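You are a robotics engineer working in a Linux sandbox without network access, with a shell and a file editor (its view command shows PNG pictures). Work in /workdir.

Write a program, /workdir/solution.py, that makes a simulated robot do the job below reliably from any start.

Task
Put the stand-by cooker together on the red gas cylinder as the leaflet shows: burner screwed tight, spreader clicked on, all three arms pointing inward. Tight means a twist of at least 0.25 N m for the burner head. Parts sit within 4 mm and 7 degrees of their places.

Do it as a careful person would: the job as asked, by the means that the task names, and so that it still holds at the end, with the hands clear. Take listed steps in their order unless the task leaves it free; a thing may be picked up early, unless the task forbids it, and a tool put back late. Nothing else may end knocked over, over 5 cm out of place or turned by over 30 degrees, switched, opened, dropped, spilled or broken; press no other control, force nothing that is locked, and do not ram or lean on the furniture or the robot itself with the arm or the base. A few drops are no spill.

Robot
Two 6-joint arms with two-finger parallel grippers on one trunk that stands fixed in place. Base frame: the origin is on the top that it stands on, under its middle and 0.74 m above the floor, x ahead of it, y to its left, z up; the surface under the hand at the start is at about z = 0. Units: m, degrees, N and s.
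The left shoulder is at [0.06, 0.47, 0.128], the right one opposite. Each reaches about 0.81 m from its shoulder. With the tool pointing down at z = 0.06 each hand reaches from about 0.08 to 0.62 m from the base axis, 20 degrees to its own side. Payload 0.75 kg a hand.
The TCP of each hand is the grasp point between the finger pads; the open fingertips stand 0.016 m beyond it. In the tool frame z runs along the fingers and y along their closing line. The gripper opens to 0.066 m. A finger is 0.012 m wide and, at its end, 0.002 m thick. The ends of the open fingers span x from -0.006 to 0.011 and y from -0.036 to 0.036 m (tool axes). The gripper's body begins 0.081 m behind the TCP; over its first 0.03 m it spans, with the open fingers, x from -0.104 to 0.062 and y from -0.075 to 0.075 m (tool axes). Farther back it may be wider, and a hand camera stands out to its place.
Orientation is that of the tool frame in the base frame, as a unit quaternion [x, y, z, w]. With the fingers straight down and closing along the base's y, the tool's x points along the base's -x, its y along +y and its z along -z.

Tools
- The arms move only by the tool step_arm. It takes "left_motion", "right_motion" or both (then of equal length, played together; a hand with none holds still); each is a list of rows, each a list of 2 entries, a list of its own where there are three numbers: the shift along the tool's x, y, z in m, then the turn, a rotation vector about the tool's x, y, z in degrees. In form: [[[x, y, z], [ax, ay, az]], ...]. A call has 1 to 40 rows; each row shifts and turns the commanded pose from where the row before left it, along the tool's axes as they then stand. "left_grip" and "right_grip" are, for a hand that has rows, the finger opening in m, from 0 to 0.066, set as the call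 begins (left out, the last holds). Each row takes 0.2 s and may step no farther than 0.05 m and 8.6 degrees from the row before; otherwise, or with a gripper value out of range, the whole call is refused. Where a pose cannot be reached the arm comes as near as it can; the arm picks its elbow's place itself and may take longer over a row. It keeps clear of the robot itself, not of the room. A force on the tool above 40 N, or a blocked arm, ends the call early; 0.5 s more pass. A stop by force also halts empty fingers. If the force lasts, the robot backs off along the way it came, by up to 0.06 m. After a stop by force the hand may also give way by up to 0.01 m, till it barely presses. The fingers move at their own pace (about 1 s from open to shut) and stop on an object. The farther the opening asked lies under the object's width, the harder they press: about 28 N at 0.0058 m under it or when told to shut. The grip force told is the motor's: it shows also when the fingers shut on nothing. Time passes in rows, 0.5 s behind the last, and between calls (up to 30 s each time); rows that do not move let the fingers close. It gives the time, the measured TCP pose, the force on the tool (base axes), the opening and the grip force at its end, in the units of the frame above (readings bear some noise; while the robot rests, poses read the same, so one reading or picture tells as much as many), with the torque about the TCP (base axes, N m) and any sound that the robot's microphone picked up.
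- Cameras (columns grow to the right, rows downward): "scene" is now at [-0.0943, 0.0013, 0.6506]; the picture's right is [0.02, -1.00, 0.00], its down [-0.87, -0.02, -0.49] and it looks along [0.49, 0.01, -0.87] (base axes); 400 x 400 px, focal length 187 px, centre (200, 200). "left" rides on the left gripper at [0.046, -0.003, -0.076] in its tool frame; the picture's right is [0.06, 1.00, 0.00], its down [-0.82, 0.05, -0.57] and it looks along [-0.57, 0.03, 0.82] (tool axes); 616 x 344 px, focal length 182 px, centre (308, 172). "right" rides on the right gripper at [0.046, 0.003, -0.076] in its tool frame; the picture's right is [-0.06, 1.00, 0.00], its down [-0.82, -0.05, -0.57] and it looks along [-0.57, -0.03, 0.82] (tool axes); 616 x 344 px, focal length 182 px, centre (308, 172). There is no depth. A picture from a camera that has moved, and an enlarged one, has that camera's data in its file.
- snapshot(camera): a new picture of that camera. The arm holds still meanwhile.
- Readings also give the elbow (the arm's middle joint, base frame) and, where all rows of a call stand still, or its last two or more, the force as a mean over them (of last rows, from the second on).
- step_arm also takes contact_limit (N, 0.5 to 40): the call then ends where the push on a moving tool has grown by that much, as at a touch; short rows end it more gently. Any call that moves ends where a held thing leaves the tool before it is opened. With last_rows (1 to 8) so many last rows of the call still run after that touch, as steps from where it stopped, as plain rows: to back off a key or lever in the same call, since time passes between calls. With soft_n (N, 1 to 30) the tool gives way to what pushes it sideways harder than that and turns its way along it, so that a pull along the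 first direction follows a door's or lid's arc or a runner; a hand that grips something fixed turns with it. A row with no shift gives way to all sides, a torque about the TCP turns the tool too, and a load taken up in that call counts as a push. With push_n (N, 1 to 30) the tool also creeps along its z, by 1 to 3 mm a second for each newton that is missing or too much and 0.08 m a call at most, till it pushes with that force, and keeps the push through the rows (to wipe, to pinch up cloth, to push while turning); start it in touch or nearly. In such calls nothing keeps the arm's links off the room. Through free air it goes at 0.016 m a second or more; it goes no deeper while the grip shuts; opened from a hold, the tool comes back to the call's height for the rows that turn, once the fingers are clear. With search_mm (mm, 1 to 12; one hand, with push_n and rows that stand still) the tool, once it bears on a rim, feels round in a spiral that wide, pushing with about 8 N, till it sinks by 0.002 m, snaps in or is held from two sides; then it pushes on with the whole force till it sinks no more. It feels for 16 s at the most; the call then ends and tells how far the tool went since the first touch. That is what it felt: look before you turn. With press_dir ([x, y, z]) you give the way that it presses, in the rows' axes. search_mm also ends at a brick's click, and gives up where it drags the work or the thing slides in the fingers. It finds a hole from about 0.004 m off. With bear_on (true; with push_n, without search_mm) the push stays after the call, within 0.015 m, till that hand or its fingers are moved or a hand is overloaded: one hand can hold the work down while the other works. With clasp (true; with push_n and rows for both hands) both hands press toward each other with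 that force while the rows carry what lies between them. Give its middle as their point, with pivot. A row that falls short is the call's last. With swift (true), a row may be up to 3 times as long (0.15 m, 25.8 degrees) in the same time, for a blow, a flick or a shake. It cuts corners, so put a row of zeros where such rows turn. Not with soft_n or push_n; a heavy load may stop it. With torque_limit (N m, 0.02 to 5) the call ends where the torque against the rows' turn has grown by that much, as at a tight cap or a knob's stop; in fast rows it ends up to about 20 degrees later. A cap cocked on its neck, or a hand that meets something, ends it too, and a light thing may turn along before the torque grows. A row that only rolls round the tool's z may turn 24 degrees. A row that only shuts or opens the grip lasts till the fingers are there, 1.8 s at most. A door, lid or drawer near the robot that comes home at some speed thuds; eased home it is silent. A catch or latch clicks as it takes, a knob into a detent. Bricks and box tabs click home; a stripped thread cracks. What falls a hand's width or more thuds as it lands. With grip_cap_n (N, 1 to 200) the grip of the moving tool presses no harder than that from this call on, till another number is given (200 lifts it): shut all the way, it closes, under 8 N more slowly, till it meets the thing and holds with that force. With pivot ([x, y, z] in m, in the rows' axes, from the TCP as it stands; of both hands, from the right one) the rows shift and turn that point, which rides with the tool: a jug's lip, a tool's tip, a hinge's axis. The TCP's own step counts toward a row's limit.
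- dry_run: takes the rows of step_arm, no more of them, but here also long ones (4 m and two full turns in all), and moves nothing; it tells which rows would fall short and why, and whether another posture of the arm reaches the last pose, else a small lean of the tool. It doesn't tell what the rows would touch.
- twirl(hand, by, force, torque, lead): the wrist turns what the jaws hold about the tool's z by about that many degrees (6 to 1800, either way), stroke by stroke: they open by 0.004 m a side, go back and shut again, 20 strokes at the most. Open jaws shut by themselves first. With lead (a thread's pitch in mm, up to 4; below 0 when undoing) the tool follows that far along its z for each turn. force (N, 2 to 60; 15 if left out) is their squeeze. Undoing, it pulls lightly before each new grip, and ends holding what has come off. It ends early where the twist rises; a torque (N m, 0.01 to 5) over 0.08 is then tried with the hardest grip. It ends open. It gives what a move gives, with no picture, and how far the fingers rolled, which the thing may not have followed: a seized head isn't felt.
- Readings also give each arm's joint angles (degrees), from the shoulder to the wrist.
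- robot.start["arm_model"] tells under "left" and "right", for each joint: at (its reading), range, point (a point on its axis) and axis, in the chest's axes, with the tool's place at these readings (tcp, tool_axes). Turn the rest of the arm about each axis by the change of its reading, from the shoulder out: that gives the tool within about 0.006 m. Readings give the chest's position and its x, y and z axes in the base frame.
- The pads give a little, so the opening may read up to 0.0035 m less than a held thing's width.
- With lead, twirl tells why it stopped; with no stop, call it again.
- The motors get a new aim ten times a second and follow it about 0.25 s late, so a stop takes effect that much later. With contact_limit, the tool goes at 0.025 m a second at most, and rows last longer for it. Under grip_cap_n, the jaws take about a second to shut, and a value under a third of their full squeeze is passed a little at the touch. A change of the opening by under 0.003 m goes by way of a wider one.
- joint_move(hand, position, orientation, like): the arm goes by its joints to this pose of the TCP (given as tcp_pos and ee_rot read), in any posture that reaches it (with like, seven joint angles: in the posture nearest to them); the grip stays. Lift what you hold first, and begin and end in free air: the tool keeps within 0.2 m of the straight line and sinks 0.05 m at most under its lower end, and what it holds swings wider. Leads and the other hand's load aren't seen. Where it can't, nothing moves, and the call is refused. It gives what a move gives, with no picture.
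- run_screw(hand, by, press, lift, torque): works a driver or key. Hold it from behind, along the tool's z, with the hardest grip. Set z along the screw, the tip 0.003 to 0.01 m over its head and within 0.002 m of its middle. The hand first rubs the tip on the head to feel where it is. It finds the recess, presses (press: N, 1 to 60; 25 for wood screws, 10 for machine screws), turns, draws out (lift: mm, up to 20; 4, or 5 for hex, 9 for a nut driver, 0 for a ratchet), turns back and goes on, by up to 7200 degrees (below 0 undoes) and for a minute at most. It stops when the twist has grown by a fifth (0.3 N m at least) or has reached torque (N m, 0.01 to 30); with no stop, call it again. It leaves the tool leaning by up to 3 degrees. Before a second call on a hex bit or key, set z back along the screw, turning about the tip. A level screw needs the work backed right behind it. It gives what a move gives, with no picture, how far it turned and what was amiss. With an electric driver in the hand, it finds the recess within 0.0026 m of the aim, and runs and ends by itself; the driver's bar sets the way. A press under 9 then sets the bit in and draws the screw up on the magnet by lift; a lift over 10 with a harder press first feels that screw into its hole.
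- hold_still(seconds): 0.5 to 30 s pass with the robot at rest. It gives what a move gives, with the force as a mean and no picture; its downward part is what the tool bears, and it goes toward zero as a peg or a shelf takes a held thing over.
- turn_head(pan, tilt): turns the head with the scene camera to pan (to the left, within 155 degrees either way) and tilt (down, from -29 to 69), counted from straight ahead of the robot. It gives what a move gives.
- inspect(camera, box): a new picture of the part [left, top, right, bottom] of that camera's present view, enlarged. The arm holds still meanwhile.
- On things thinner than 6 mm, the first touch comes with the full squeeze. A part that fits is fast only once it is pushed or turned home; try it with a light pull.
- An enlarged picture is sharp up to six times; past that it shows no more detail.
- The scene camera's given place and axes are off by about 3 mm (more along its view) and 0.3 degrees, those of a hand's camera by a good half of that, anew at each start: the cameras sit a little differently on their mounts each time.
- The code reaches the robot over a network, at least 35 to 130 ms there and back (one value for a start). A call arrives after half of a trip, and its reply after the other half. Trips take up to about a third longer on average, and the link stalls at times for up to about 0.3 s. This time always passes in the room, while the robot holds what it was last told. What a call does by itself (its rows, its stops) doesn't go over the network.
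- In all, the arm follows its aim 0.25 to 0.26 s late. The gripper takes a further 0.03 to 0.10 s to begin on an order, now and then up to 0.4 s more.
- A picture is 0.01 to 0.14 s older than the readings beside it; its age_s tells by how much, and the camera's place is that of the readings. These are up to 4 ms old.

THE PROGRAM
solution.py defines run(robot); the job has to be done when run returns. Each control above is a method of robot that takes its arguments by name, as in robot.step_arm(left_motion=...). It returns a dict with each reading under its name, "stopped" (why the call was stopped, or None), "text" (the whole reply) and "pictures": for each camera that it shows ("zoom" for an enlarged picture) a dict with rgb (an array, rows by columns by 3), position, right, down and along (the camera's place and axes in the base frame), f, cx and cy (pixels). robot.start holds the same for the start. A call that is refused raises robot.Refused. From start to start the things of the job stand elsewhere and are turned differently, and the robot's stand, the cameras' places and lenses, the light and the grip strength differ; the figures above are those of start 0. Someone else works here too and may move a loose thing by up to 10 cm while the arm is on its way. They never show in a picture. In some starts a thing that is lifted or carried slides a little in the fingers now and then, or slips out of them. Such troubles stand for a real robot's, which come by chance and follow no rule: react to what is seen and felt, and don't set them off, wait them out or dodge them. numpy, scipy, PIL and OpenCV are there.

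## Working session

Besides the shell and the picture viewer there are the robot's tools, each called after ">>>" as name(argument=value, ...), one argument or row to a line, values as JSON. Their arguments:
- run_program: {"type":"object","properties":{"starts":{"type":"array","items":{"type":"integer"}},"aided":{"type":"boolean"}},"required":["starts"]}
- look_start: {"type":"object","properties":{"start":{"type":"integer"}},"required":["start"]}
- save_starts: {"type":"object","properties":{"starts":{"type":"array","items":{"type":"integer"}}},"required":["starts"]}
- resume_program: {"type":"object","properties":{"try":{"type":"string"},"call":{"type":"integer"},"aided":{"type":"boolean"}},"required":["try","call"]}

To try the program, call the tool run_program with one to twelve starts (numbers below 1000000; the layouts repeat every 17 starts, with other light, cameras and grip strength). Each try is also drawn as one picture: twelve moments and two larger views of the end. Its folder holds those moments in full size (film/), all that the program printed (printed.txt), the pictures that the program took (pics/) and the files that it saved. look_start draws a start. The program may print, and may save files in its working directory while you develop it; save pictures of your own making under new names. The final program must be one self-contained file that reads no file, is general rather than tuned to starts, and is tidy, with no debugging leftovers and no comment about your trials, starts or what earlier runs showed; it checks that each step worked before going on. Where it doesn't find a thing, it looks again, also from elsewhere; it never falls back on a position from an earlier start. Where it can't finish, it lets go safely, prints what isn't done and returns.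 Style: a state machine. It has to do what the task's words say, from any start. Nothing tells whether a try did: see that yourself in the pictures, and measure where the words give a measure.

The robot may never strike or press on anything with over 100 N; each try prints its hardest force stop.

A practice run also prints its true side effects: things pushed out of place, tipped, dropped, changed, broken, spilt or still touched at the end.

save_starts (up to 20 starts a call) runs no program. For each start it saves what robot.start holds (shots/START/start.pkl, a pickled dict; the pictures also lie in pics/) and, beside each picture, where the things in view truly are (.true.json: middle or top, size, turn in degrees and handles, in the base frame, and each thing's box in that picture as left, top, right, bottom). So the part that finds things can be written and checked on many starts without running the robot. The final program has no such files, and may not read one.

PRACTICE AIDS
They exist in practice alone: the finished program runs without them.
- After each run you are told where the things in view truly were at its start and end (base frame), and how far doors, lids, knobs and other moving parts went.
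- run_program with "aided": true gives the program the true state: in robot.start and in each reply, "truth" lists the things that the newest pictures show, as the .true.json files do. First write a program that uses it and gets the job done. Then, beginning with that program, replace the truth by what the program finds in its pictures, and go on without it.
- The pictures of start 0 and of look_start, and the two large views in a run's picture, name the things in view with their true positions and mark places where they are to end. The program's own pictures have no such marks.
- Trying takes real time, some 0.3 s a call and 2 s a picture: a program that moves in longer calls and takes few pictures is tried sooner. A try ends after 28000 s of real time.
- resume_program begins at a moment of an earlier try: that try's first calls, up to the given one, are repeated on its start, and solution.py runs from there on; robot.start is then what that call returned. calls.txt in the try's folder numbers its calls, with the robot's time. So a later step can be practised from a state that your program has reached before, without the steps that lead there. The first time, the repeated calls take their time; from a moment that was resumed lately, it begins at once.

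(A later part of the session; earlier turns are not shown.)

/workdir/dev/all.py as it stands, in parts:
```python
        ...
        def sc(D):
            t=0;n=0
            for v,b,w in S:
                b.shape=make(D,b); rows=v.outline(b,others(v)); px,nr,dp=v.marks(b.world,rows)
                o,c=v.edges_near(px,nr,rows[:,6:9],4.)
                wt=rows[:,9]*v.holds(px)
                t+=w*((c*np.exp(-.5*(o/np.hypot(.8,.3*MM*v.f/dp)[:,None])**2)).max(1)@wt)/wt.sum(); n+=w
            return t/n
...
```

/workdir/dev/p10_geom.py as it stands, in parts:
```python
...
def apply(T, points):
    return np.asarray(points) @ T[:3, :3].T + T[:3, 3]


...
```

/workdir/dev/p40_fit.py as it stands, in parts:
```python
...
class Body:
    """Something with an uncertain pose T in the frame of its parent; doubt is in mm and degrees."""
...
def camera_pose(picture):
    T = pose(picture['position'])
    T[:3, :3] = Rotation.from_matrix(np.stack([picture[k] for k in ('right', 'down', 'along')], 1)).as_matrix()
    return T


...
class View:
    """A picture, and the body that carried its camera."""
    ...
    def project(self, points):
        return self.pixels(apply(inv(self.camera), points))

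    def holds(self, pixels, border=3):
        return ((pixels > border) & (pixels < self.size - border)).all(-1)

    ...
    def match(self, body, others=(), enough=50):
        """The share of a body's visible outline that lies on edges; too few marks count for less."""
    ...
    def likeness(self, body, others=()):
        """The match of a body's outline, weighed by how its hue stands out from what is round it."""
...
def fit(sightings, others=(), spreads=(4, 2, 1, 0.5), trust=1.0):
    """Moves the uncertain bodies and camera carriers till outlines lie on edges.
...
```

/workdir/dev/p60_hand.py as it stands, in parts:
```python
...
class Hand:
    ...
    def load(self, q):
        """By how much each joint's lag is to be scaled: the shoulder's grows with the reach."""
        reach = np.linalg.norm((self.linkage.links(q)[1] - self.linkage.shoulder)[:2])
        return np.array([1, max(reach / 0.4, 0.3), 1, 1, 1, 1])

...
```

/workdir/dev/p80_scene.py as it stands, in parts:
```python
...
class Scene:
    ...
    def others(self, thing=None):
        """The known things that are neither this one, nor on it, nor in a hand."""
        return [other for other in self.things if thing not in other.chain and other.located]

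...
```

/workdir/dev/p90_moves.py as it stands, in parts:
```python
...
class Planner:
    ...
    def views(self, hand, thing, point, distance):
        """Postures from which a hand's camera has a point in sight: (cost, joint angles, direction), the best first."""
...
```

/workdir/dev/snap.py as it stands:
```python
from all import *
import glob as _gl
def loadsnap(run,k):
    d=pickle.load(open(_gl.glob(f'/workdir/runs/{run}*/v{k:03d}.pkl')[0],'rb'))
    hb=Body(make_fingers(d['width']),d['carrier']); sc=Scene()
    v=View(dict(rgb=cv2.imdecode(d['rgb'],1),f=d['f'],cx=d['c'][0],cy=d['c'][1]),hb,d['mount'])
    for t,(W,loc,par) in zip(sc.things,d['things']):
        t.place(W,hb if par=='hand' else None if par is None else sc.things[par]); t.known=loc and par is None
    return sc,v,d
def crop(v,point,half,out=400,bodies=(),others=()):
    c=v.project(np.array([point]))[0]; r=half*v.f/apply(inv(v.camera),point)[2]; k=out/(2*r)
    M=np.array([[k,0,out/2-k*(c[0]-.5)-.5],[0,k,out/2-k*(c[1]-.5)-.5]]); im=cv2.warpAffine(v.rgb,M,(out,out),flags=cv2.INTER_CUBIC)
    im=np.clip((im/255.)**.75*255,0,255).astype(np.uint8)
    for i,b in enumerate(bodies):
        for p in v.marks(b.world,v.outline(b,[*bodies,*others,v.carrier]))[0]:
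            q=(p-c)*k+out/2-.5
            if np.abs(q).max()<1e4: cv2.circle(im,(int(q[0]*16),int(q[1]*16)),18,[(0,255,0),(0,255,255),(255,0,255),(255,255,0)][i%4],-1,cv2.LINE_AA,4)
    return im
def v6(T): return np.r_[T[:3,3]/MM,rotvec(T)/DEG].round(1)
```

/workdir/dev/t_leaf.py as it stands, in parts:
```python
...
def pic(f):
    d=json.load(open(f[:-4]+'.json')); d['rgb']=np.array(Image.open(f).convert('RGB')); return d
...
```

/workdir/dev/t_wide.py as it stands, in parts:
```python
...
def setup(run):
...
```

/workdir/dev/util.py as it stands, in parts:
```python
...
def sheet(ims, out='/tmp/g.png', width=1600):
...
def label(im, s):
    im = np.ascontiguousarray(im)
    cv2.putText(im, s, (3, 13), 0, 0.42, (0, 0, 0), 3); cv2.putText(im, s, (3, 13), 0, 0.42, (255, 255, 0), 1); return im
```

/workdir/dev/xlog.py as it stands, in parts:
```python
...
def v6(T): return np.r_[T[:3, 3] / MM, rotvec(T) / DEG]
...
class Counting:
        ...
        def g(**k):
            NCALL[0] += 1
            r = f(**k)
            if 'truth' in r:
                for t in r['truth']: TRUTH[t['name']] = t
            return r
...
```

```bash
cd /workdir/dev; cat p10_geom.py p20_shape.py p30_parts.py p70_plan.py
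```

```text
"""Puts the stand-by gas cooker together: wind shield, burner head, flame spreader, three arms.

The program is a state machine (see Job).  Parts and hands are located by fitting the outlines of
their shapes to the edges in the pictures of the three cameras.  Lengths are in metres.
"""
import heapq
import itertools
import re
from collections import Counter, namedtuple

import cv2
import numpy as np
from scipy.optimize import least_squares
from scipy.spatial import ConvexHull
from scipy.spatial.transform import Rotation

MM = 0.001
DEG = np.pi / 180
UP = np.array([0.0, 0.0, 1.0])


# ---------------------------------------------------------------------------- poses

def pose(p=(0, 0, 0), rotvec=(0, 0, 0)):
    T = np.eye(4)
    T[:3, :3] = cv2.Rodrigues(np.array(rotvec, float))[0]
    T[:3, 3] = p
    return T


def shift(x=0.0, y=0.0, z=0.0):
    return pose((x, y, z))


def turn(axis, degrees):
    return pose(rotvec=np.eye(3)['xyz'.index(axis)] * degrees * DEG)


def inv(T):
    U = np.eye(4)
    U[:3, :3] = T[:3, :3].T
    U[:3, 3] = -T[:3, :3].T @ T[:3, 3]
    return U


def apply(T, points):
    return np.asarray(points) @ T[:3, :3].T + T[:3, 3]


def rotvec(T):
    return Rotation.from_matrix(T[:3, :3]).as_rotvec()


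def unit(v):
    return v / (np.linalg.norm(v, axis=-1, keepdims=True) + 1e-12)


def dot(a, b):
    return (a * b).sum(-1)


def angle(a, b):
    return np.arccos(np.clip(dot(unit(a), unit(b)), -1, 1)) / DEG


def heading(v):
    return np.arctan2(v[1], v[0]) / DEG


def wrap(degrees, period=360):
    return (degrees + period / 2) % period - period / 2


def aligning(a, b):
    """The least rotation that takes direction a to direction b."""
    axis = np.cross(a, b)
    if np.linalg.norm(axis) < 1e-9:
        axis = np.cross(a, [0.6, 0.8, 0.1])
    return pose(rotvec=unit(axis) * angle(a, b) * DEG)


def about(point, T):
    """The rotation T, made about a point."""
    return pose(point) @ T @ pose(-np.asarray(point))


def gap(A, B):
    """Distance and angle (degrees) between two poses."""
    return np.linalg.norm(A[:3, 3] - B[:3, 3]), np.linalg.norm(rotvec(inv(A) @ B)) / DEG


def between(A, B, share):
    T = A @ pose(rotvec=rotvec(inv(A) @ B) * share)
    T[:3, 3] = A[:3, 3] + share * (B[:3, 3] - A[:3, 3])
    return T


# ---------------------------------------------------------------------------- shapes

# The way in which the colour changes on stepping from the background onto a part.
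ANY, RED, DARK, BRASS, GREY = (0, 0, 0), (0.8, -0.5, -0.3), (-0.6, -0.6, -0.6), (0.3, 0.4, -0.85), (-0.85, -0.1, 0.5)
# Hues, as the ranges of log(red / green) and log(green / blue).
GREY_HUE, BRASS_HUE = ((-0.2, 0.25), (-0.15, 0.19)), ((0.0, 0.5), (0.45, 2.0))


class Shape:
    """A solid, kept as triangles (what it hides), sharp edges and turned faces (its outline) and blocks."""

    def __init__(self, hue=None):
        self.hue = hue
        self.triangles = np.zeros((0, 3, 3))
        self.edges = np.zeros((0, 17))  # point, tangent, two face normals, tone, convex, weight
        self.turned = []
        self.blocks = []

    def block(self, z0, z1, a=0.0, b=0.0, r=0.0, T=np.eye(4), wall=np.inf):
        """Adds room (mm) to keep out of: a box of half sides a and b, grown by r round its z; solid, or just a wall."""
        self.blocks.append((T @ shift(z=(z0 + z1) / 2 * MM), np.array([a, b, (z1 - z0) / 2]) * MM, r * MM, wall * MM))
        return self

    @property
    def corners(self):
        return self.triangles.reshape(-1, 3)

    @property
    def middle(self):
        return (self.corners.min(0) + self.corners.max(0)) / 2

    @property
    def skin(self):
        """Points spread over the solid's edges."""
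        return self.edges[np.unique(np.round(self.edges[:, :3] / 0.012), axis=0, return_index=True)[1], :3]

    def add(self, other, T):
        """Adds another shape at a pose."""
        self.triangles = np.vstack([self.triangles, apply(T, other.triangles)])
        e = other.edges
        self._add_edges(T, e[:, :3], e[:, 3:6], e[:, 6:9], e[:, 9:12], e[:, 12:15], e[:, 15:16], e[:, 16:])
        self.turned += [(T @ place, *rest) for place, *rest in other.turned]
        self.blocks += [(T @ place, *rest) for place, *rest in other.blocks]
        return self

    def _add_edges(self, T, points, tangents, n1, n2, tone, convex, weight):
        R, rows = T[:3, :3].T, np.ones((len(points), 1))
        self.edges = np.vstack([self.edges, np.hstack([
            apply(T, points), rows * tangents @ R, rows * n1 @ R, rows * n2 @ R,
            rows * tone, rows * convex, rows * weight])])

    def _add_line(self, T, a, b, n1, n2, tone, convex, weight, step):
        count = max(1, round(np.linalg.norm(b - a) / (step * MM)))
        s = (np.arange(count)[:, None] + 1) / (count + 1)
        self._add_edges(T, a + s * (b - a), unit(b - a), n1, n2, tone, convex, weight)

    def _add_quads(self, T, a, b, c, d):
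        quads = apply(T, np.stack([a, b, c, d], -2).reshape(-1, 4, 3))
        self.triangles = np.vstack([self.triangles, quads[:, [0, 1, 2]], quads[:, [0, 2, 3]]])

    def lathe(self, profile, tone, T=np.eye(4), step=1.5, weight=1.0, sides=24):
        """Adds a turned solid.  The profile (radius, height in mm) has the solid on its left."""
        profile = np.array(profile, float) * MM
        along = unit(np.diff(profile, axis=0))
        normals = along[:, ::-1] * [1, -1]

        def swept(rz, phi):
            return np.stack([rz[0] * np.cos(phi), rz[0] * np.sin(phi), rz[1] + 0 * phi], -1)

        rings = np.array([swept(p, np.linspace(0, 2 * np.pi, sides + 1)) for p in profile])
        self._add_quads(T, rings[:-1, :-1], rings[:-1, 1:], rings[1:, 1:], rings[1:, :-1])
        first, last = normals.copy(), normals.copy()
        for i in range(1, len(profile) - 1):
            if angle(normals[i - 1], normals[i]) < 25:
                last[i - 1] = first[i] = unit(normals[i - 1] + normals[i])
                continue
            phi = np.linspace(0, 2 * np.pi, max(20, int(2 * np.pi * profile[i, 0] / (step * MM))), endpoint=False)
            self._add_edges(T, swept(profile[i], phi), swept((1, 0), phi + np.pi / 2), swept(normals[i - 1], phi),
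                            swept(normals[i], phi), tone, along[i] @ normals[i - 1] < 0, weight)
        samples = []
        for i in range(len(along)):
            count = max(1, round(np.linalg.norm(profile[i + 1] - profile[i]) / (0.05 * step * MM)))
            s = (np.arange(count)[:, None] + 0.5) / count
            samples.append(np.hstack([profile[i] * (1 - s) + profile[i + 1] * s, first[i] * (1 - s) + last[i] * s]))
        self.turned.append((T, np.vstack(samples), tone, weight, step * MM))
        return self

    def prism(self, polygon, z0, z1, tone, T=np.eye(4), step=1.5, weight=1.0, caps=(0, 1), lid=None):
        """Adds a polygon (mm; solid on its left, seen whole from its first corner) drawn out along z.

        caps tells which ends have edges; a lid (a second polygon) makes the far end a ring."""
        low, high = (np.c_[polygon, np.full(len(polygon), z)] * MM for z in (z0, z1))
        low2, high2 = np.roll(low, -1, 0), np.roll(high, -1, 0)
        self._add_quads(T, low, low2, high2, high)
        if lid is None:
            for ring, ring2 in ((low, low2), (high, high2)):
                self._add_quads(T, ring, ring2, 0 * ring + ring[0], 0 * ring + ring[0])
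        elif len(lid):
            inner = np.c_[lid, np.full(len(lid), z1)] * MM
            self._add_quads(T, high, high2, np.roll(inner, -1, 0), inner)
        along = unit(low2 - low)
        normals = np.cross(along, UP)

        for i in range(len(polygon)):
            if angle(normals[i - 1], normals[i]) > 25:
                self._add_line(T, low[i], high[i], normals[i - 1], normals[i], tone, along[i] @ normals[i - 1] < 0, weight, step)
            if 0 in caps:
                self._add_line(T, low[i], low2[i], normals[i], -UP, tone, True, weight, step)
            if 1 in caps:
                self._add_line(T, high[i], high2[i], normals[i], UP, tone, True, weight, step)
        return self

    def hull(self, corners, tone, step=1.5, weight=1.0):
        """Adds the convex solid round some corners (mm)."""
        hull = ConvexHull(np.array(corners, float) * MM)
        self.triangles = np.vstack([self.triangles, hull.points[hull.simplices]])
        for i, neighbours in enumerate(hull.neighbors):
            for k, j in enumerate(neighbours):
                n1, n2 = hull.equations[[i, j], :3]
                if i < j and angle(n1, n2) > 25 and weight:
                    a, b = hull.points[np.delete(hull.simplices[i], k)]
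                    self._add_line(np.eye(4), a, b, n1, n2, tone, True, weight, step)
        return self

    def outline(self, eye):
        """The edges that face an eye: points, normals of their sight planes, tones and weights."""
        points, tangents, n1, n2, tones = (self.edges[:, k:k + 3] for k in range(0, 15, 3))
        convex, sight = self.edges[:, 15] > 0, unit(eye - points)
        front1, front2 = dot(n1, sight) > 0, dot(n2, sight) > 0
        planes = unit(np.cross(tangents, sight))
        planes *= np.where(dot(planes, n1 + n2) < 0, -1, 1)[:, None]
        rim = front1 != front2
        rows = [np.hstack([points, planes, tones * rim[:, None], self.edges[:, 16:] * np.where(rim, 1, 0.6)[:, None]])
                [np.where(convex, front1 | front2, front1 & front2)]]
        for T, samples, tone, weight, step in self.turned:
            x, y, z = apply(inv(T), eye)
            r, h, nr, nz = samples.T
            cos = (nr * r + nz * (h - z)) / (np.maximum(nr, 1e-9) * np.hypot(x, y) + 1e-12)
            r, h, nr, nz, cos = np.vstack([samples.T, cos])[:, (np.abs(cos) < 1) & (nr > 0.01)]
            half = np.arccos(cos)
            strides = np.sqrt(np.diff(r) ** 2 + np.diff(h) ** 2 + (np.diff(half) * r[1:]) ** 2)
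            spaced = np.nonzero(np.diff(np.round(np.cumsum(np.minimum(strides / step, 1)))))[0]
            r, h, nr, nz, half = (values[spaced] for values in (r, h, nr, nz, half))
            for side in (-1, 1):
                phi = np.arctan2(y, x) + side * half
                c, s, ones = np.cos(phi), np.sin(phi), np.ones((len(phi), 1))
                rows.append(np.hstack([apply(T, np.c_[r * c, r * s, h]), unit(np.c_[nr * c, nr * s, nz]) @ T[:3, :3].T,
                                       ones * tone, ones * weight]))
        rows = np.vstack(rows)
        return rows[rows[:, 9] > 0]


def rectangle(a, b):
    return [(-a, -b), (a, -b), (a, b), (-a, b)]


def hidden(points, triangles, margin=2 * MM):
    """Which points lie behind a triangle; both are in the frame of a camera."""
    triangles = triangles[triangles[:, :, 2].min(1) > 0.005]
    flat = (triangles[:, :, :2] / triangles[:, :, 2:]).astype(np.float32)
    spots = (points[:, :2] / points[:, 2:]).astype(np.float32)
    low, high = flat.min(1), flat.max(1)
    i, j = np.nonzero((spots[:, :1] >= low[:, 0]) & (spots[:, :1] <= high[:, 0])
                      & (spots[:, 1:] >= low[:, 1]) & (spots[:, 1:] <= high[:, 1]))
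    arms = flat[j] - spots[i, None]
    areas = arms[:, [1, 2, 0], 0] * arms[:, [2, 0, 1], 1] - arms[:, [1, 2, 0], 1] * arms[:, [2, 0, 1], 0]
    total = areas.sum(1, keepdims=True)
    shares = areas / np.where(np.abs(total) < 1e-12, np.nan, total)
    covers = (shares > -1e-4).all(1) & (dot(shares, 1 / triangles[j, :, 2]) * (points[i, 2] - margin) > 1)
    result = np.zeros(len(points), bool)
    result[i[covers]] = True
    return result


def make_cylinder():
    body = [(56, 14.4), (68, 17.8), (77.5, 22.1), (85.8, 25.9), (89.6, 33.1), (91, 42), (90.7, 85), (88.9, 96.4),
            (84.4, 104.5), (77.5, 111.4), (68.2, 117.5), (55.9, 121.6), (41.4, 124.9), (24, 126.8), (0, 127.5)]
    s = Shape().lathe(body, RED, step=2.5, weight=0.5, sides=32)
    s.lathe([(12, 126), (12, 158), (0, 158)], ANY, sides=12).lathe([(4.6, 158), (4.3, 178), (0, 178)], ANY, sides=8)
    return s.block(0, 102, r=90).block(0, 115, r=78).block(0, 126, r=56).block(0, 154, r=58).block(0, 178, r=12)


def make_socket():
    s = Shape().prism(rectangle(8.2, 7), 116, 158, RED, caps=(1,), lid=rectangle(5.5, 4.5)).block(100, 158, 8, 7)
    return s.prism(rectangle(5.5, 4.5)[::-1], 157, 158, ANY, caps=(1,), lid=(), weight=1.5)


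def make_shield():
    profile = [(6, 0), (28.5, 0), (56, 19), (56, 33), (54, 33), (54, 20), (28, 2), (6, 2), (6, 0)]
    return Shape(GREY_HUE).lathe(profile, GREY, step=2.5, sides=32).block(0, 12, r=42).block(10, 33, r=56, wall=4)


def make_head():
    profile = [(0, 1.5), (4.8, 1.5), (6.6, 0), (9.7, 0), (9.7, 25), (26, 37), (26, 57), (4, 57), (4, 63), (0, 63)]
    return Shape(GREY_HUE).lathe(profile, GREY).block(0, 63, r=4).block(0, 30, r=12).block(30, 57, r=24)


def make_spreader():
    s = Shape(BRASS_HUE).lathe([(0, 7), (4.5, 7), (4.5, 0), (20.4, 0), (20.4, 8.7)], BRASS, weight=0.5).block(0, 12, r=22)
    return s.lathe([(0, 8.7), (21.9, 8.7), (21.9, 11.6), (0, 11.6)], BRASS)


def make_arm():
    """A pot support arm: its foot at the origin, its bar along x."""
    profile = [(5, 94.5), (12.5, 101.3), (42, 106), (42, 115), (-1.7, 115), (-5, 111.7), (-5, 0), (5, 0)]
    s = Shape(GREY_HUE).prism(profile, -4, 4, DARK, turn('x', 90))
    heights, across = s.edges[:, 2], np.abs(s.edges[:, 4]) > 0.9
    top = (heights > 0.105) & (across | (s.edges[:, 0] < 10 * MM) & (heights > 0.111))
    s.edges[top, 12:15] = GREY  # these faces catch the light
    s.edges = np.repeat(s.edges, np.where(top | (heights < 0.1 * MM), 4, 1), 0)  # the short ends alone tell how far it has slid
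    return s.block(0, 115, 5, 4).block(103, 115, 23.5, 4, T=shift(18.5 * MM))


def make_holder():
    T = shift(14 * MM)
    s = Shape().prism(rectangle(45.7, 85.7), 0, 12, ANY, T, step=4, weight=0.5).block(0, 12, 45, 85, T=T)
    for y in (-55, 0, 55):
        T = shift(y=y * MM)
        s.prism(rectangle(11, 10), 12, 51, ANY, T, step=2.5, weight=0.5, caps=(1,), lid=rectangle(5.5, 4.5))
        s.block(0, 51, 11, 10, T=T)
    return s


def make_leaflet():
    """The leaflet's printed face, leaning back from its foot; other leaflets may stand to its right."""
    T = turn('y', 30)
    return Shape().prism(rectangle(0.5, 210), 0, 300, ANY, T, step=8).block(0, 303, 100, 470, T=T @ shift(0.1, -0.25))


def make_tray():
    ways = [(np.cos(a), np.sin(a)) for a in (np.arange(16) + 0.5) * np.pi / 8]
    corners = [(np.sign(c) * 80 + r * c, np.sign(s) * 175 + r * s, z) for c, s in ways for r, z in ((15, 0), (25, 40))]
    return Shape().hull(corners, RED, step=8).block(0, 38, 80, 175, 21)


def make_stand():
    """The robot's own fixed parts: the head's pole and the arms' bases."""
    s = Shape().block(0, 700, r=30).block(0, 70, r=50)
    for y in (-0.47, 0.47):
        s.block(0, 150, r=60, T=shift(0.06, y)).block(0, 20, r=95, T=shift(0.06, y))
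    return s


def make_fingers(width):
    s = Shape()
    tip = [(-2.2, 0.3, 1.3, 16.5), (7.9, 0.3, 1.3, 16.5), (19.4, 2.8, 21.4, -37), (-18.4, 3.9, 21.4, -37)]
    root = [(20, 4, 26, -36), (-19, 4, 23, -37), (27, 5, 29, -42), (27, 5, 29, -52), (-26, 5, 29, -52), (20, 6, 27, -72), (-20, 6, 27, -72)]
    for side, (corners, weight) in itertools.product((-1, 1), ((tip, 1), (root, 0))):
        s.hull([(x, side * (y + width / 2 / MM), z) for x, *ys, z in corners for y in ys], DARK, 1.0, weight)
    s.edges = s.edges[s.edges[:, 2] > -30 * MM]
    return s


def hand_balls(width):
    """Balls (x, y, z, radius) in the tool's frame that take in the fingers, the gripper and its cameras."""
    levels = [(16, -3, 8, 2), (3, -7, 11, 6), (-10, -10, 14, 11), (-23, -14, 17, 16), (-37, -19, 20, 23), (-50, -26, 27, 29), (-68, -20, 20, 27)]
    fingers = [(x, side * (width / 2 / MM + y), z, 0) for z, x0, x1, thick in levels
               for x in (x0, (x0 + x1) / 2, x1) for y in (thick / 6, thick) for side in (-1, 1)]
    rail = [(0, y, -92, 21) for y in range(-60, 61, 20)]
    cameras = [(50, 0, -84, 14), (30, 0, -88, 10), (-80, -12, -120, 25), (-80, 12, -120, 25), (-45, 0, -130, 22)]
    return np.array(fingers + rail + cameras + [(0, 0, z, 36) for z in (-120, -145, -170, -200)]) * MM


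# ---------------------------------------------------------------------------- finding a way

class Room:
    """What a hand has to keep clear of: bodies, and a floor that stands for all low things."""

    FAR, FLOOR = 0.05, 0.045

    def __init__(self, bodies, floor=FLOOR):
        self.floor = floor
        self.blocks = [(body.world @ T, *sizes) for body in bodies for T, *sizes in body.shape.blocks]

    def clearance(self, balls):
        """The least distance to anything, for each set of balls."""
        flat = balls.reshape(-1, 4)
        least = np.minimum(flat[:, 2] - self.floor, self.FAR + flat[:, 3])
        x, y = np.ascontiguousarray(flat[:, :2].T)
        for T, half, r, wall in self.blocks:
            reach = np.abs(T[:2, :3]) @ (half + [r, r, 0]) + self.FAR + 0.036
            near = np.nonzero((np.abs(x - T[0, 3]) < reach[0]) & (np.abs(y - T[1, 3]) < reach[1]))[0]
            a, b, c = (np.abs(apply(inv(T), flat[near, :3])) - half).T
            side = np.hypot(np.maximum(a, 0), np.maximum(b, 0)) + np.minimum(np.maximum(a, b), 0) - r
            side = np.maximum(side, -side - wall)
            distance = np.hypot(np.maximum(side, 0), np.maximum(c, 0)) + np.minimum(np.maximum(side, c), 0)
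            least[near] = np.minimum(least[near], distance)
        return (least - flat[:, 3]).reshape(balls.shape[:-1]).min(-1)


def strain(q):
    """How ill a posture suits fine work: 0 for a good one, infinite past the joints' limits."""
    shoulder, elbow, roll, pitch, spin = (q[..., j] for j in range(1, 6))
    excess = [(65 - elbow) / 18, (pitch - 112) / 8, (35 - pitch) / 10, (np.abs(roll) - 65) / 25, (np.abs(spin) - 150) / 15]
    allowed = ((elbow > Hand.STRETCHED) & (elbow < 150) & (shoulder > -75) & (shoulder < 85) & (pitch > 12) & (pitch < 123)
               & (np.abs(roll) < 125) & (np.abs(spin) < 171))
    return np.where(allowed, (np.maximum(excess, 0) ** 2).sum(0), np.inf)


def crowding(clearance, wanted=0.016):
    """The cost of working so near to other things."""
    return np.where(clearance > 2.5 * MM, (np.maximum(wanted - clearance, 0) / 0.006) ** 2, np.inf)


def stooping(balls):
    """The cost of bringing more than the fingers down among the low things, for each set of balls."""
    height = np.where(balls[..., 3] > 0, balls[..., 2] - balls[..., 3], np.inf).min(-1)
    return np.minimum(crowding(height - Room.FLOOR), 30 + crowding(height - 0.008))


def find_route(start, goal, clearance, margin=0.02):
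    """Joint waypoints from start to goal that keep a margin, or as much of it as the ends allow."""
    weights = np.array([8, 8, 6, 3, 3, 1.5]) * MM  # about how far a degree moves the hand

    def length(a, b):
        return np.linalg.norm((a - b) * weights, axis=-1)

    ends = clearance(np.array([start, goal]))

    def free(a, b):
        q = np.linspace(a, b, int(length(a, b) / 0.015) + 2)
        needed = np.minimum(np.minimum(ends[0] + 0.15 * length(q, start), ends[1] + 0.15 * length(q, goal)) - 3 * MM, margin)
        return (clearance(q) >= needed).all()

    if free(start, goal):
        return [goal]
    dice = np.random.default_rng(0)
    for spread in (0.5, 1.0, 1.5, 2.0):
        shares = np.clip(dice.uniform(-0.3, 1.3, (160, 1)), 0, 1)
        vias = start + shares * (goal - start) + spread * (dice.normal(size=(160, 6)) * [8, 10, 12, 8, 12, 10] - [0, 14, 0, 0, 0, 0])
        vias = vias[np.isfinite(strain(vias))]
        vias = vias[clearance(vias) > margin]
        firsts = [v for v in vias[np.argsort(length(vias, start))[:40]] if free(start, v)]
        lasts = [v for v in vias[np.argsort(length(vias, goal))[:40]] if free(v, goal)]
        pairs = sorted(itertools.product(firsts, lasts), key=lambda p: length(start, p[0]) + length(*p) + length(p[1], goal))
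        for a, b in pairs[:60]:
            if free(a, b):
                return [a, b, goal]
    raise Setback('no free way was found')


def looking(point, distance, yaw, lean):
    """A tool pose whose camera has a point at this distance, in the clear beyond the fingertips."""
    return pose(point) @ downward(yaw, lean) @ shift(0.24 * distance - 0.046, 0, 0.076 - distance)
```

```bash
cd /workdir; ls runs | tail -30 | tr '\n' ' '; echo; grep -n -E '^==|spot|^!!|sweep' runs/037_start257/log.txt | head -70 | cut -c1-220; grep -n -E 'spot burner' -B8 runs/035_start224/log.txt | head -30 | cut -c1-220
```

```text
032_start248 032_start253 033_start238 034_start224 035_start224 035_start256 035_start257 035_start259 035_start262 035_start264 035_start265 035_start266 035_start267 035_start268 035_start270 035_start271 036_start257 036_start265 037_start257 037_start265 037_start272 037_start273 037_start275 037_start276 037_start278 037_start279 037_start283 037_start284 037_start287 037_start288 
1:== survey #0 t=0 real=0
8:     sweep 11x2135 3.0s [(0.79, [519.0, 99.0, -0.0]), (0.77, [520.0, 100.0, -0.0]), (0.74, [515.0, 95.0, 0.0])]
9:     sweep 11x81 1.2s [(0.68, [525.0, 100.0, 0.0]), (0.6, [509.0, 99.0, -0.0]), (0.6, [520.0, 100.0, -0.0])]
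10:  spot leaflet True [524.6 100.    0.   -0.8  -0.1  -2.5]
11:     sweep 24x18570 13.7s [(0.61, [312.0, 83.0, -6.0]), (0.59, [310.0, 82.0, -4.0]), (0.36, [309.0, 83.0, -4.0])]
12:     sweep 24x289 2.4s [(0.77, [312.0, 83.0, -6.0]), (0.77, [312.0, 83.0, -6.0]), (0.45, [312.0, 83.0, -6.0])]
13:  spot cylinder True [312.3  83.1  -6.1  -0.1   0.1  -8.6]
14:     sweep 9x1988 5.6s [(0.87, [373.0, 566.0, -0.0]), (0.87, [373.0, 565.0, -0.0]), (0.87, [373.0, 565.0, -0.0])]
15:     sweep 9x121 3.1s [(0.76, [372.0, 563.0, -0.0]), (0.61, [372.0, 556.0, -0.0]), (0.54, [371.0, 563.0, 0.0])]
16:  spot tray True [371.6 562.9  -0.    0.6  -0.3   1.2]
17:     sweep 45x15679 30.3s [(0.68, [352.0, -146.0, 0.0]), (0.67, [352.0, -146.0, -0.0]), (0.47, [405.0, -159.0, 0.0])]
18:     sweep 45x289 9.6s [(0.76, [352.0, -147.0, 0.0]), (0.76, [352.0, -147.0, 0.0]), (0.75, [353.0, -147.0, -0.0])]
19:  spot arm holder True [ 352.5 -147.3    0.    -0.6   -0.5   75.7]
20:     sweep 1x22998 5.2s [(0.78, [72.0, 163.0, 0.0]), (0.75, [72.0, 163.0, 0.0]), (0.71, [73.0, 162.0, 0.0])]
21:     sweep 1x441 3.9s [(0.88, [71.0, 162.0, 0.0]), (0.68, [71.0, 162.0, 0.0]), (0.63, [71.0, 163.0, 0.0])]
22:  spot wind shield True [ 71.1 162.4   0.   -0.3   0.7  -0. ]
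23:     sweep 104x22101 24.4s [(0.44, [527.0, 252.0, 2.0]), (0.33, [482.0, 367.0, 9.0]), (0.29, [430.0, 313.0, 11.0])]
24:     sweep 104x441 10.6s [(0.29, [538.0, 249.0, 62.0]), (0.24, [530.0, 250.0, 2.0]), (0.23, [508.0, 241.0, 25.0])]
25:     sweep 104x441 8.2s [(0.36, [478.0, 364.0, 10.0]), (0.35, [466.0, 350.0, 11.0]), (0.34, [451.0, 323.0, 61.0])]
26:     sweep 104x22101 33.0s [(0.46, [527.0, 253.0, 2.0]), (0.33, [207.0, -350.0, 10.0]), (0.3, [138.0, -341.0, 8.0])]
27:     sweep 104x441 3.8s [(0.29, [198.0, -348.0, 8.0]), (0.29, [187.0, -342.0, 62.0]), (0.27, [207.0, -348.0, 10.0])]
28:     sweep 104x441 6.1s [(0.28, [185.0, -346.0, 11.0]), (0.27, [163.0, -375.0, 17.0]), (0.25, [179.0, -334.0, 2.0])]
29:  spot burner head False [0. 0. 0. 0. 0. 0.]
30:     sweep 2x39307 5.6s [(0.9, [246.0, 280.0, 4.0]), (0.89, [246.0, 280.0, 4.0]), (0.78, [247.0, 281.0, 14.0])]
31:     sweep 2x729 3.1s [(1.07, [246.0, 280.0, 4.0]), (0.92, [246.0, 280.0, 4.0]), (0.76, [249.0, 281.0, 14.0])]
32:  spot flame spreader True [246.2 280.4   4.   -1.1   2.5  -0. ]
33:== calibrate #18 t=9 real=214
62:== choose #35 t=91 real=314
63:== pick #35 t=91 real=314 left wind shield grasp[ -55.    -0.    36.  -127.3  127.3    0. ] place[0. 0. 0. 0. 0. 0.]
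67:     sweep 2x2205 1.0s [(0.82, [75.0, 164.0, 1.0]), (0.81, [75.0, 164.0, 2.0]), (0.71, [76.0, 165.0, -2.0])]
78:== lift #44 t=121 real=340
81:     sweep 25x21 3.4s [(0.55, [28.0, 135.0, 95.0]), (0.53, [27.0, 135.0, 98.0]), (0.49, [27.0, 135.0, 97.0])]
82:     sweep 25x357 0.9s [(0.79, [29.0, 130.0, 98.0]), (0.71, [28.0, 131.0, 98.0]), (0.62, [29.0, 129.0, 98.0])]
85:== carry #46 t=124 real=349
88:     sweep 1x2205 0.9s [(0.76, [309.0, 83.0, -0.0]), (0.76, [309.0, 83.0, -0.0]), (0.48, [305.0, 86.0, 9.0])]
89:     sweep 49x9 1.0s [(0.87, [309.0, 83.0, 0.0]), (0.23, [309.0, 82.0, -0.0]), (0.18, [307.0, 85.0, -1.0])]
93:     sweep 25x21 1.3s [(0.79, [254.0, 93.0, 236.0]), (0.68, [254.0, 93.0, 234.0]), (0.67, [254.0, 92.0, 238.0])]
94:     sweep 25x357 1.9s [(0.82, [254.0, 92.0, 237.0]), (0.8, [254.0, 93.0, 235.0]), (0.68, [254.0, 93.0, 234.0])]
96:== mate #50 t=140 real=376 left wind shield grasp[ -55.    -0.    36.  -127.3  127.3    0. ] place[0. 0. 0. 0. 0. 0.]
112:== lower #60 t=150 real=392
121:== release #66 t=156 real=403
125:== check #68 t=160 real=407
126:     sweep 1x2205 2.0s [(0.66, [309.0, 81.0, 1.0]), (0.6, [310.0, 82.0, 2.0]), (0.59, [310.0, 80.0, 4.0])]
127:     sweep 49x9 0.9s [(0.79, [310.0, 80.0, 3.0]), (0.55, [308.0, 81.0, 1.0]), (0.4, [310.0, 81.0, 0.0])]
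129:     sweep 1x625 0.9s [(0.88, [309.0, 84.0, 160.0]), (0.78, [309.0, 84.0, 159.0]), (0.76, [310.0, 83.0, 162.0])]
131:== choose #70 t=160 real=414
132:== search #70 t=160 real=414
135:     sweep 104x22763 11.5s [(0.23, [81.0, -319.0, 60.0]), (0.23, [99.0, -321.0, 60.0]), (0.18, [469.0, 0.0, 25.0])]
136:  spot burner head False [0. 0. 0. 0. 0. 0.]
139:     sweep 104x22763 20.5s [(0.0, [667.0, 309.0, 25.0]), (0.0, [683.0, 317.0, 25.0]), (0.0, [656.0, 372.0, 25.0])]
140:  spot burner head False [0. 0. 0. 0. 0. 0.]
143:     sweep 104x22763 16.3s [(0.0, [337.0, -293.0, 10.0]), (0.0, [321.0, -333.0, 10.0]), (0.0, [337.0, -281.0, 10.0])]
144:  spot burner head False [0. 0. 0. 0. 0. 0.]
149:     sweep 104x22763 16.3s [(0.0, [686.0, 508.0, 25.0]), (0.0, [682.0, 496.0, 25.0]), (0.0, [666.0, 456.0, 25.0])]
150:  spot burner head False [0. 0. 0. 0. 0. 0.]
155:     sweep 104x22763 17.6s [(0.64, [499.0, -311.0, 25.0]), (0.61, [495.0, -306.0, 25.0]), (0.59, [384.0, -311.0, 17.0])]
156:     sweep 104x441 2.2s [(0.4, [382.0, -328.0, 17.0]), (0.4, [385.0, -316.0, 17.0]), (0.35, [385.0, -314.0, 17.0])]
157:  spot burner head False [0. 0. 0. 0. 0. 0.]
162:     sweep 104x22763 15.0s [(0.09, [33.0, 224.0, 25.0]), (0.06, [19.0, 288.0, 25.0]), (0.04, [30.0, 236.0, 25.0])]
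163:  spot burner head False [0. 0. 0. 0. 0. 0.]
166:     sweep 104x22763 17.7s [(0.13, [430.0, 47.0, 25.0]), (0.11, [414.0, 39.0, 25.0]), (0.07, [444.0, 55.0, 25.0])]
167:  spot burner head False [0. 0. 0. 0. 0. 0.]
168:!! search Setback('the burner head was not found')
169:!! choose Setback('the burner head was not found')
170:== recover #88 t=263 real=608
174:== survey #90 t=280 real=620
177:     sweep 11x81 0.3s [(0.73, [525.0, 108.0, 0.0]), (0.71, [525.0, 100.0, 0.0]), (0.67, [525.0, 96.0, 0.0])]
178:  spot leaflet True [524.8 108.1   0.   -0.9  -0.2  -2.7]
179:     sweep 24x289 2.2s [(0.71, [312.0, 83.0, -5.0]), (0.71, [312.0, 83.0, -5.0]), (0.59, [312.0, 83.0, -4.0])]
180:  spot cylinder True [312.3  82.7  -5.2  -0.3  -0.1  -8.5]
21-     sweep 1x441 3.3s [(0.75, [223.0, 202.0, 0.0]), (0.63, [223.0, 202.0, 0.0]), (0.47, [225.0, 198.0, 0.0])]
22-  spot wind shield True [223.2 202.2   0.    0.    0.4  -0. ]
23-     sweep 104x23373 44.1s [(0.41, [524.0, 267.0, 7.0]), (0.41, [516.0, 248.0, 18.0]), (0.38, [592.0, 277.0, 25.0])]
24-     sweep 104x441 13.8s [(0.39, [520.0, 280.0, 9.0]), (0.39, [524.0, 253.0, 11.0]), (0.38, [517.0, 265.0, 11.0])]
25-     sweep 104x441 15.6s [(0.27, [609.0, 222.0, 11.0]), (0.17, [583.0, 222.0, 62.0]), (0.16, [616.0, 250.0, 18.0])]
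26-     sweep 104x23373 46.7s [(0.4, [458.0, 208.0, 17.0]), (0.4, [592.0, 277.0, 25.0]), (0.39, [478.0, 189.0, 25.0])]
27-     sweep 104x441 10.9s [(0.32, [464.0, 213.0, 11.0]), (0.22, [460.0, 212.0, 11.0]), (0.22, [472.0, 212.0, 10.0])]
28-     sweep 104x441 10.5s [(0.28, [603.0, 220.0, 18.0]), (0.21, [593.0, 260.0, 25.0]), (0.2, [602.0, 264.0, 18.0])]
29:  spot burner head False [0. 0. 0. 0. 0. 0.]
--
169-  sight cylinder [326.3   9.3   0.2   0.   -0.1   0.4] moved [-0.4 -0.1 -0.3] v023
170-     sweep 1x625 3.4s [(0.92, [326.0, 10.0, 156.0]), (0.8, [327.0, 11.0, 157.0]), (0.73, [325.0, 8.0, 157.0])]
171-  fathom 0.92 [ -0.7   0.7 155.9   0.3   1.2  -0. ] v024
172-== choose #95 t=206 real=570
173-== search #95 t=206 real=570
174-      #96 l step24  t=217 p=[468.  107.4 200.4] F=[0.2 0.2 3.5] tw=0.02 r=-23.8 w=17.8  
175-        J l 0 0 q 39.18 20.93 72.46 8.44 60.72 -23.77 went -5.52 2.55 2.33 -1.75 -4.26 -37.06 lag -0.30 -0.54 0.03 0.17 -0.37 -0.47 err 0.14 0.01 0.03 -0.41 0.29 0.57 mm [-1.   0.5 -1.1]
176-     sweep 104x24053 34.1s [(0.0, [149.0, -293.0, 10.0]), (0.0, [161.0, -301.0, 10.0]), (0.0, [137.0, -285.0, 10.0])]
177:  spot burner head False [0. 0. 0. 0. 0. 0.]
178-      #98 l step14  t=230 p=[433.3 250.8 237.3] F=[ 2.  -1.8 -2. ] tw=-0.01 r=32.2 w=17.8  
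179-        J l 0 0 q 31.86 16.28 67.54 -3.65 97.10 32.24 went -7.23 -4.27 -4.86 -12.15 36.34 56.07 lag -0.14 -1.58 -0.58 -0.09 0.08 0.32 err -0.09 -0.38 -0.06 0.06 0.05 -0.06 mm [-0.3  0.8  3.3]
180-     sweep 104x24053 24.7s [(0.0, [707.0, 455.0, 10.0]), (0.0, [665.0, 382.0, 25.0]), (0.0, [622.0, 368.0, 17.0])]
181:  spot burner head False [0. 0. 0. 0. 0. 0.]
182-      #100 l step18  t=242 p=[448.9 106.6 200.1] F=[-6.   4.5 -1.6] tw=-0.02 r=-58.0 w=17.8  
183-        J l 0 0 q 35.88 24.60 66.72 21.20 73.78 -58.00 went 3.78 8.36 -0.90 25.48 -23.47 -90.38 lag -0.04 -0.51 -0.69 0.63 -0.37 -0.33 err 0.23 -0.04 0.08 -0.63 0.15 0.14 mm [-1.1  0.4 -1.1]
184-     sweep 104x24053 11.5s [(0.0, [334.0, -304.0, 25.0]), (0.0, [314.0, -356.0, 25.0]), (0.0, [580.0, -268.0, 17.0])]
185:  spot burner head False [0. 0. 0. 0. 0. 0.]
186-      #102 l step19  t=256 p=[200.6 454.1 335.1] F=[ 3.3 -1.   3. ] tw=-0.03 r=5.3 w=17.8  
187-        J l 0 0 q 5.31 -36.77 102.00 -0.09 113.86 5.27 went -30.88 -61.60 35.28 -21.20 40.22 63.00 lag -0.50 -0.78 0.05 0.03 0.24 0.02 err 0.31 0.23 -0.00 -0.09 -0.14 0.27 mm [ 1.2 -0.6 -0.6]
188-      #103 r step15  t=259 p=[ 436.6 -208.4  234. ] F=[-6.  -4.1 -3.9] tw=0.03 r=4.9 w=66.1  
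```

```bash
cd /workdir; grep -n -E 'spot burner head True' -B7 runs/037_start257/log.txt | cut -c1-200; grep -n -E '^== (survey|choose|pick)' runs/037_start257/log.txt | head -20 | cut -c1-200; ls runs/037_start257/pics | head -150 | tr '\n' ' '; cat dev/t_leaf.py | head -20; cat dev/all.py
```

```text
374-     sweep 9x121 0.6s [(0.76, [372.0, 563.0, 0.0]), (0.74, [372.0, 563.0, -0.0]), (0.59, [372.0, 547.0, 0.0])]
375-  spot tray True [371.6 563.    0.    0.6  -0.3   1.3]
376-     sweep 45x289 2.0s [(0.78, [352.0, -147.0, 0.0]), (0.78, [352.0, -147.0, 0.0]), (0.78, [352.0, -147.0, 0.0])]
377-  spot arm holder True [ 352.  -147.     0.    -0.5   -0.3   75.6]
378-     sweep 104x22683 10.9s [(0.43, [527.0, 252.0, 2.0]), (0.33, [453.0, 322.0, 62.0]), (0.28, [59.0, 302.0, 9.0])]
379-     sweep 104x441 2.3s [(0.28, [538.0, 249.0, 62.0]), (0.24, [530.0, 248.0, 2.0]), (0.23, [537.0, 251.0, 61.0])]
380-     sweep 104x441 2.1s [(0.58, [457.0, 285.0, 17.0]), (0.48, [451.0, 279.0, 25.0]), (0.35, [478.0, 364.0, 9.0])]
381:  spot burner head True [457.2 284.5  17.2 -59.2  58.8  73.6]
1:== survey #0 t=0 real=0
62:== choose #35 t=91 real=314
63:== pick #35 t=91 real=314 left wind shield grasp[ -55.    -0.    36.  -127.3  127.3    0. ] place[0. 0. 0. 0. 0. 0.]
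131:== choose #70 t=160 real=414
174:== survey #90 t=280 real=620
194:== choose #103 t=284 real=677
238:== survey #124 t=428 real=897
258:== choose #137 t=430 real=1009
303:== survey #159 t=586 real=1345
323:== choose #172 t=589 real=1431
367:== survey #193 t=723 real=1659
385:== choose #205 t=726 real=1697
386:== pick #205 t=726 real=1698 left burner head grasp[ -3.8   0.   50.2   0.  130.    0. ] place[  0.   0.   0.   0.   0. -80.]
550:== choose #296 t=854 real=1848
638:== choose #350 t=1012 real=2009
639:== pick #350 t=1012 real=2009 left flame spreader grasp[   4.1    0.    20.8   -0.  -170.    -0. ] place[ 0.  0.  0.  0.  0. 70.]
721:== choose #392 t=1078 real=2083
722:== pick #392 t=1078 real=2085 right pot support arm grasp[  0.   0.  66.   0. 160.   0.] place[-37.5 -65.    0.    0.    0.   60. ]
890:== choose #480 t=1201 real=2243
891:== pick #480 t=1201 real=2244 left pot support arm grasp[ -0.    4.5  71.6  97.5  97.5 -45.5] place[-37.5  65.    0.    0.    0.  -60. ]
000_left.json 000_left.png 000_right.json 000_right.png 000_scene.json 000_scene.png 007_scene.json 007_scene.png 008_zoom.json 008_zoom.png 009_zoom.json 009_zoom.png 010_zoom.json 010_zoom.png 011_zoom.json 011_zoom.png 012_zoom.json 012_zoom.png 014_zoom.json 014_zoom.png 016_zoom.json 016_zoom.png 017_zoom.json 017_zoom.png 019_zoom.json 019_zoom.png 020_zoom.json 020_zoom.png 022_zoom.json 022_zoom.png 023_zoom.json 023_zoom.png 026_right.json 026_right.png 028_right.json 028_right.png 031_right.json 031_right.png 033_right.json 033_right.png 038_left.json 038_left.png 040_left.json 040_left.png 043_left.json 043_left.png 045_left.json 045_left.png 049_zoom.json 049_zoom.png 053_zoom.json 053_zoom.png 055_zoom.json 055_zoom.png 059_zoom.json 059_zoom.png 062_zoom.json 062_zoom.png 065_zoom.json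 065_zoom.png 067_zoom.json 067_zoom.png 068_zoom.json 068_zoom.png 072_zoom.json 072_zoom.png 073_zoom.json 073_zoom.png 075_zoom.json 075_zoom.png 076_zoom.json 076_zoom.png 078_zoom.json 078_zoom.png 079_zoom.json 079_zoom.png 081_zoom.json 081_zoom.png 082_zoom.json 082_zoom.png 086_zoom.json 086_zoom.png 087_zoom.json 087_zoom.png 090_left.json 090_left.png 093_left.json 093_left.png 096_left.json 096_left.png 100_right.json 100_right.png 104_left.json 104_left.png 105_zoom.json 105_zoom.png 109_right.json 109_right.png 112_right.json 112_right.png 118_scene.json 118_scene.png 119_zoom.json 119_zoom.png 120_zoom.json 120_zoom.png 121_zoom.json 121_zoom.png 122_zoom.json 122_zoom.png 123_zoom.json 123_zoom.png 124_zoom.json 124_zoom.png 125_zoom.json 125_zoom.png 126_zoom.json 126_zoom.png 127_zoom.json 127_zoom.png 129_zoom.json 129_zoom.png 131_left.json 131_left.png 134_left.json 134_left.png 136_left.json 136_left.png 140_right.json 140_right.png 144_left.json 144_left.png 145_zoom.json 145_zoom.png 146_zoom.json 146_zoom.png 150_right.json 150_right.png 152_right.json 152_right.png 158_scene.json 158_scene.png 159_zoom.json 159_zoom.png 160_zoom.json 160_zoom.png 161_zoom.json 161_zoom.png 162_zoom.json 162_zoom.png from snap import *
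import glob, json, re
def pic(f):
    d=json.load(open(f[:-4]+'.json')); d['rgb']=np.array(Image.open(f).convert('RGB')); return d
if __name__=='__main__':
  ims=[]
  for r in ('032_start224','032_start248','032_start253','032_start222','032_start238','032_start240'):
    fs=sorted(glob.glob(f'/workdir/runs/{r}/pics/*.png')); i=[k for k,f in enumerate(fs) if 'scene' in f and '000_' not in f][0]
    line=[l for l in open(f'/workdir/runs/{r}/log.txt') if 'spot leaflet' in l][0]; v=np.array(re.findall(r'-?[\d.]+',line.split('[')[1]),float)
    p=pic(fs[i+3]); view=View(p,Body(Shape(),np.eye(4)),camera_pose(p)); b=Body(make_leaflet(),pose(v[:3]*MM,v[3:]*DEG))
    ims.append(cv2.resize(draw(view,[b]),(530,530)))
  sheet(ims,'/tmp/g.png',1620)
import sys; sys.path.insert(0,'/workdir/dev')
from util import *
from util import grid as gridpic
import glob as _g
for _f in sorted(_g.glob('/workdir/dev/p[0-9]*_*.py')): exec(compile(open(_f).read(),_f,'exec'))
def readpose(r, h):
    T = np.eye(4); T[:3, :3] = Rotation.from_quat(r[h + '_ee_rot']).as_matrix(); T[:3, 3] = r[h + '_tcp_pos']; return T
def start(n): return pickle.load(open(f'/workdir/shots/{n}/start.pkl','rb'))
def tune(make,D,keys,S,sweeps=4,delta=0.5,others=lambda v:(),spreads=(1,.5)):
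    for it in range(sweeps):
        for v,b,w in S: b.shape=make(D,b)
        for v,b,w in S: fit([(v,b)],others(v),spreads=spreads)
        def sc(D):
            t=0;n=0
            for v,b,w in S:
                b.shape=make(D,b); rows=v.outline(b,others(v)); px,nr,dp=v.marks(b.world,rows)
                o,c=v.edges_near(px,nr,rows[:,6:9],4.)
                wt=rows[:,9]*v.holds(px)
                t+=w*((c*np.exp(-.5*(o/np.hypot(.8,.3*MM*v.f/dp)[:,None])**2)).max(1)@wt)/wt.sum(); n+=w
            return t/n
        s0=sc(D)
        for k in keys:
            d=delta
            a,c=sc({**D,k:D[k]-d}),sc({**D,k:D[k]+d})
            den=a+c-2*s0
            x=np.clip((a-c)/(2*den),-2,2) if den<0 else 2*np.sign(c-a)
            s1=sc({**D,k:D[k]+x*d})
            if s1>s0: D[k]+=x*d; s0=s1
        print(round(s0,4),{k:round(float(D[k]),2) for k in keys},flush=True)
    for v,b,w in S: b.shape=make(D,b)
```

```bash
cd /workdir/dev; cat > t_w2.py <<'E'
from t_wide import *
runs=[r.split('/')[-1] for p in ('031','032','035','037') for r in sorted(glob.glob(f'/workdir/runs/{p}_*'))]
runs=[r for r in runs if int(r.split('start')[1])%17 in (2,3)]
ims=[]
for run in runs:
    try: sc,cam,views,P=setup(run)
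    except Exception as e: print(run,e); continue
    if 'burner head' not in P: continue
    b=Body(sc.head.shape,P['burner head'],(3,5)); v=views[0]; others=[cam,*sc.others(sc.head)]
    fit([(v,b)],others,(2,1,.7)); c=apply(b.T,b.shape.middle)
    print(run,v6(b.T),v.f,round(v.match(b,others),2),round(v.likeness(b,others),2))
    ims+= [label(crop(v,c,0.06,250),run), crop(v,c,0.06,250,[b],others)]
    # closest zoom
    best_=None
    for f in sorted(glob.glob(f'/workdir/runs/{run}/pics/*_zoom.png'))[:120]:
        d=json.load(open(f[:-4]+'.json'))
        if d['position'][2]<0.6 or d['f']<900: continue
        p=pic(f); w=View(p,cam,camera_pose(p)); px=w.project(np.array([c]))
        if w.holds(px,80)[0]:
            bb=Body(sc.head.shape,b.T,(4,6)); fit([(w,bb)],others,(3,2,1,.7)); l=w.likeness(bb,others)
            if best_ is None or l>best_[0]: best_=(l,w,bb)
    if best_:
        l,w,bb=best_; ims+=[crop(w,c,0.06,250),label(crop(w,c,0.06,250,[bb],others),f'{w.match(bb,others):.2f} {l:.2f}')]
sheet(ims,'/tmp/g.png',1030)
E
python3 t_w2.py
```

```text
031_start224 [489.7 194.5  11.6 -52.   65.4  66.2] 437.6 0.51 0.55
032_start224 [484.8 192.7  16.3 -51.9  65.7  66.1] 437.6 0.49 0.53
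032_start240 [455.2 282.6  16.8 -61.9  55.4  70. ] 429.9 0.43 0.46
035_start224 [ 473.4 -344.8    8.3  -74.9   32.9  120.7] 435.2 0.0 0.0
035_start257 [466.9 290.2   8.2 -59.1  52.3  75.7] 439.0 0.4 0.42
037_start257 [460.2 286.7  16.5 -60.5  47.9  72.6] 439.0 0.37 0.39
037_start275 [487.4 184.3  14.2 -47.5  64.   73.9] 434.1 0.47 0.5
```

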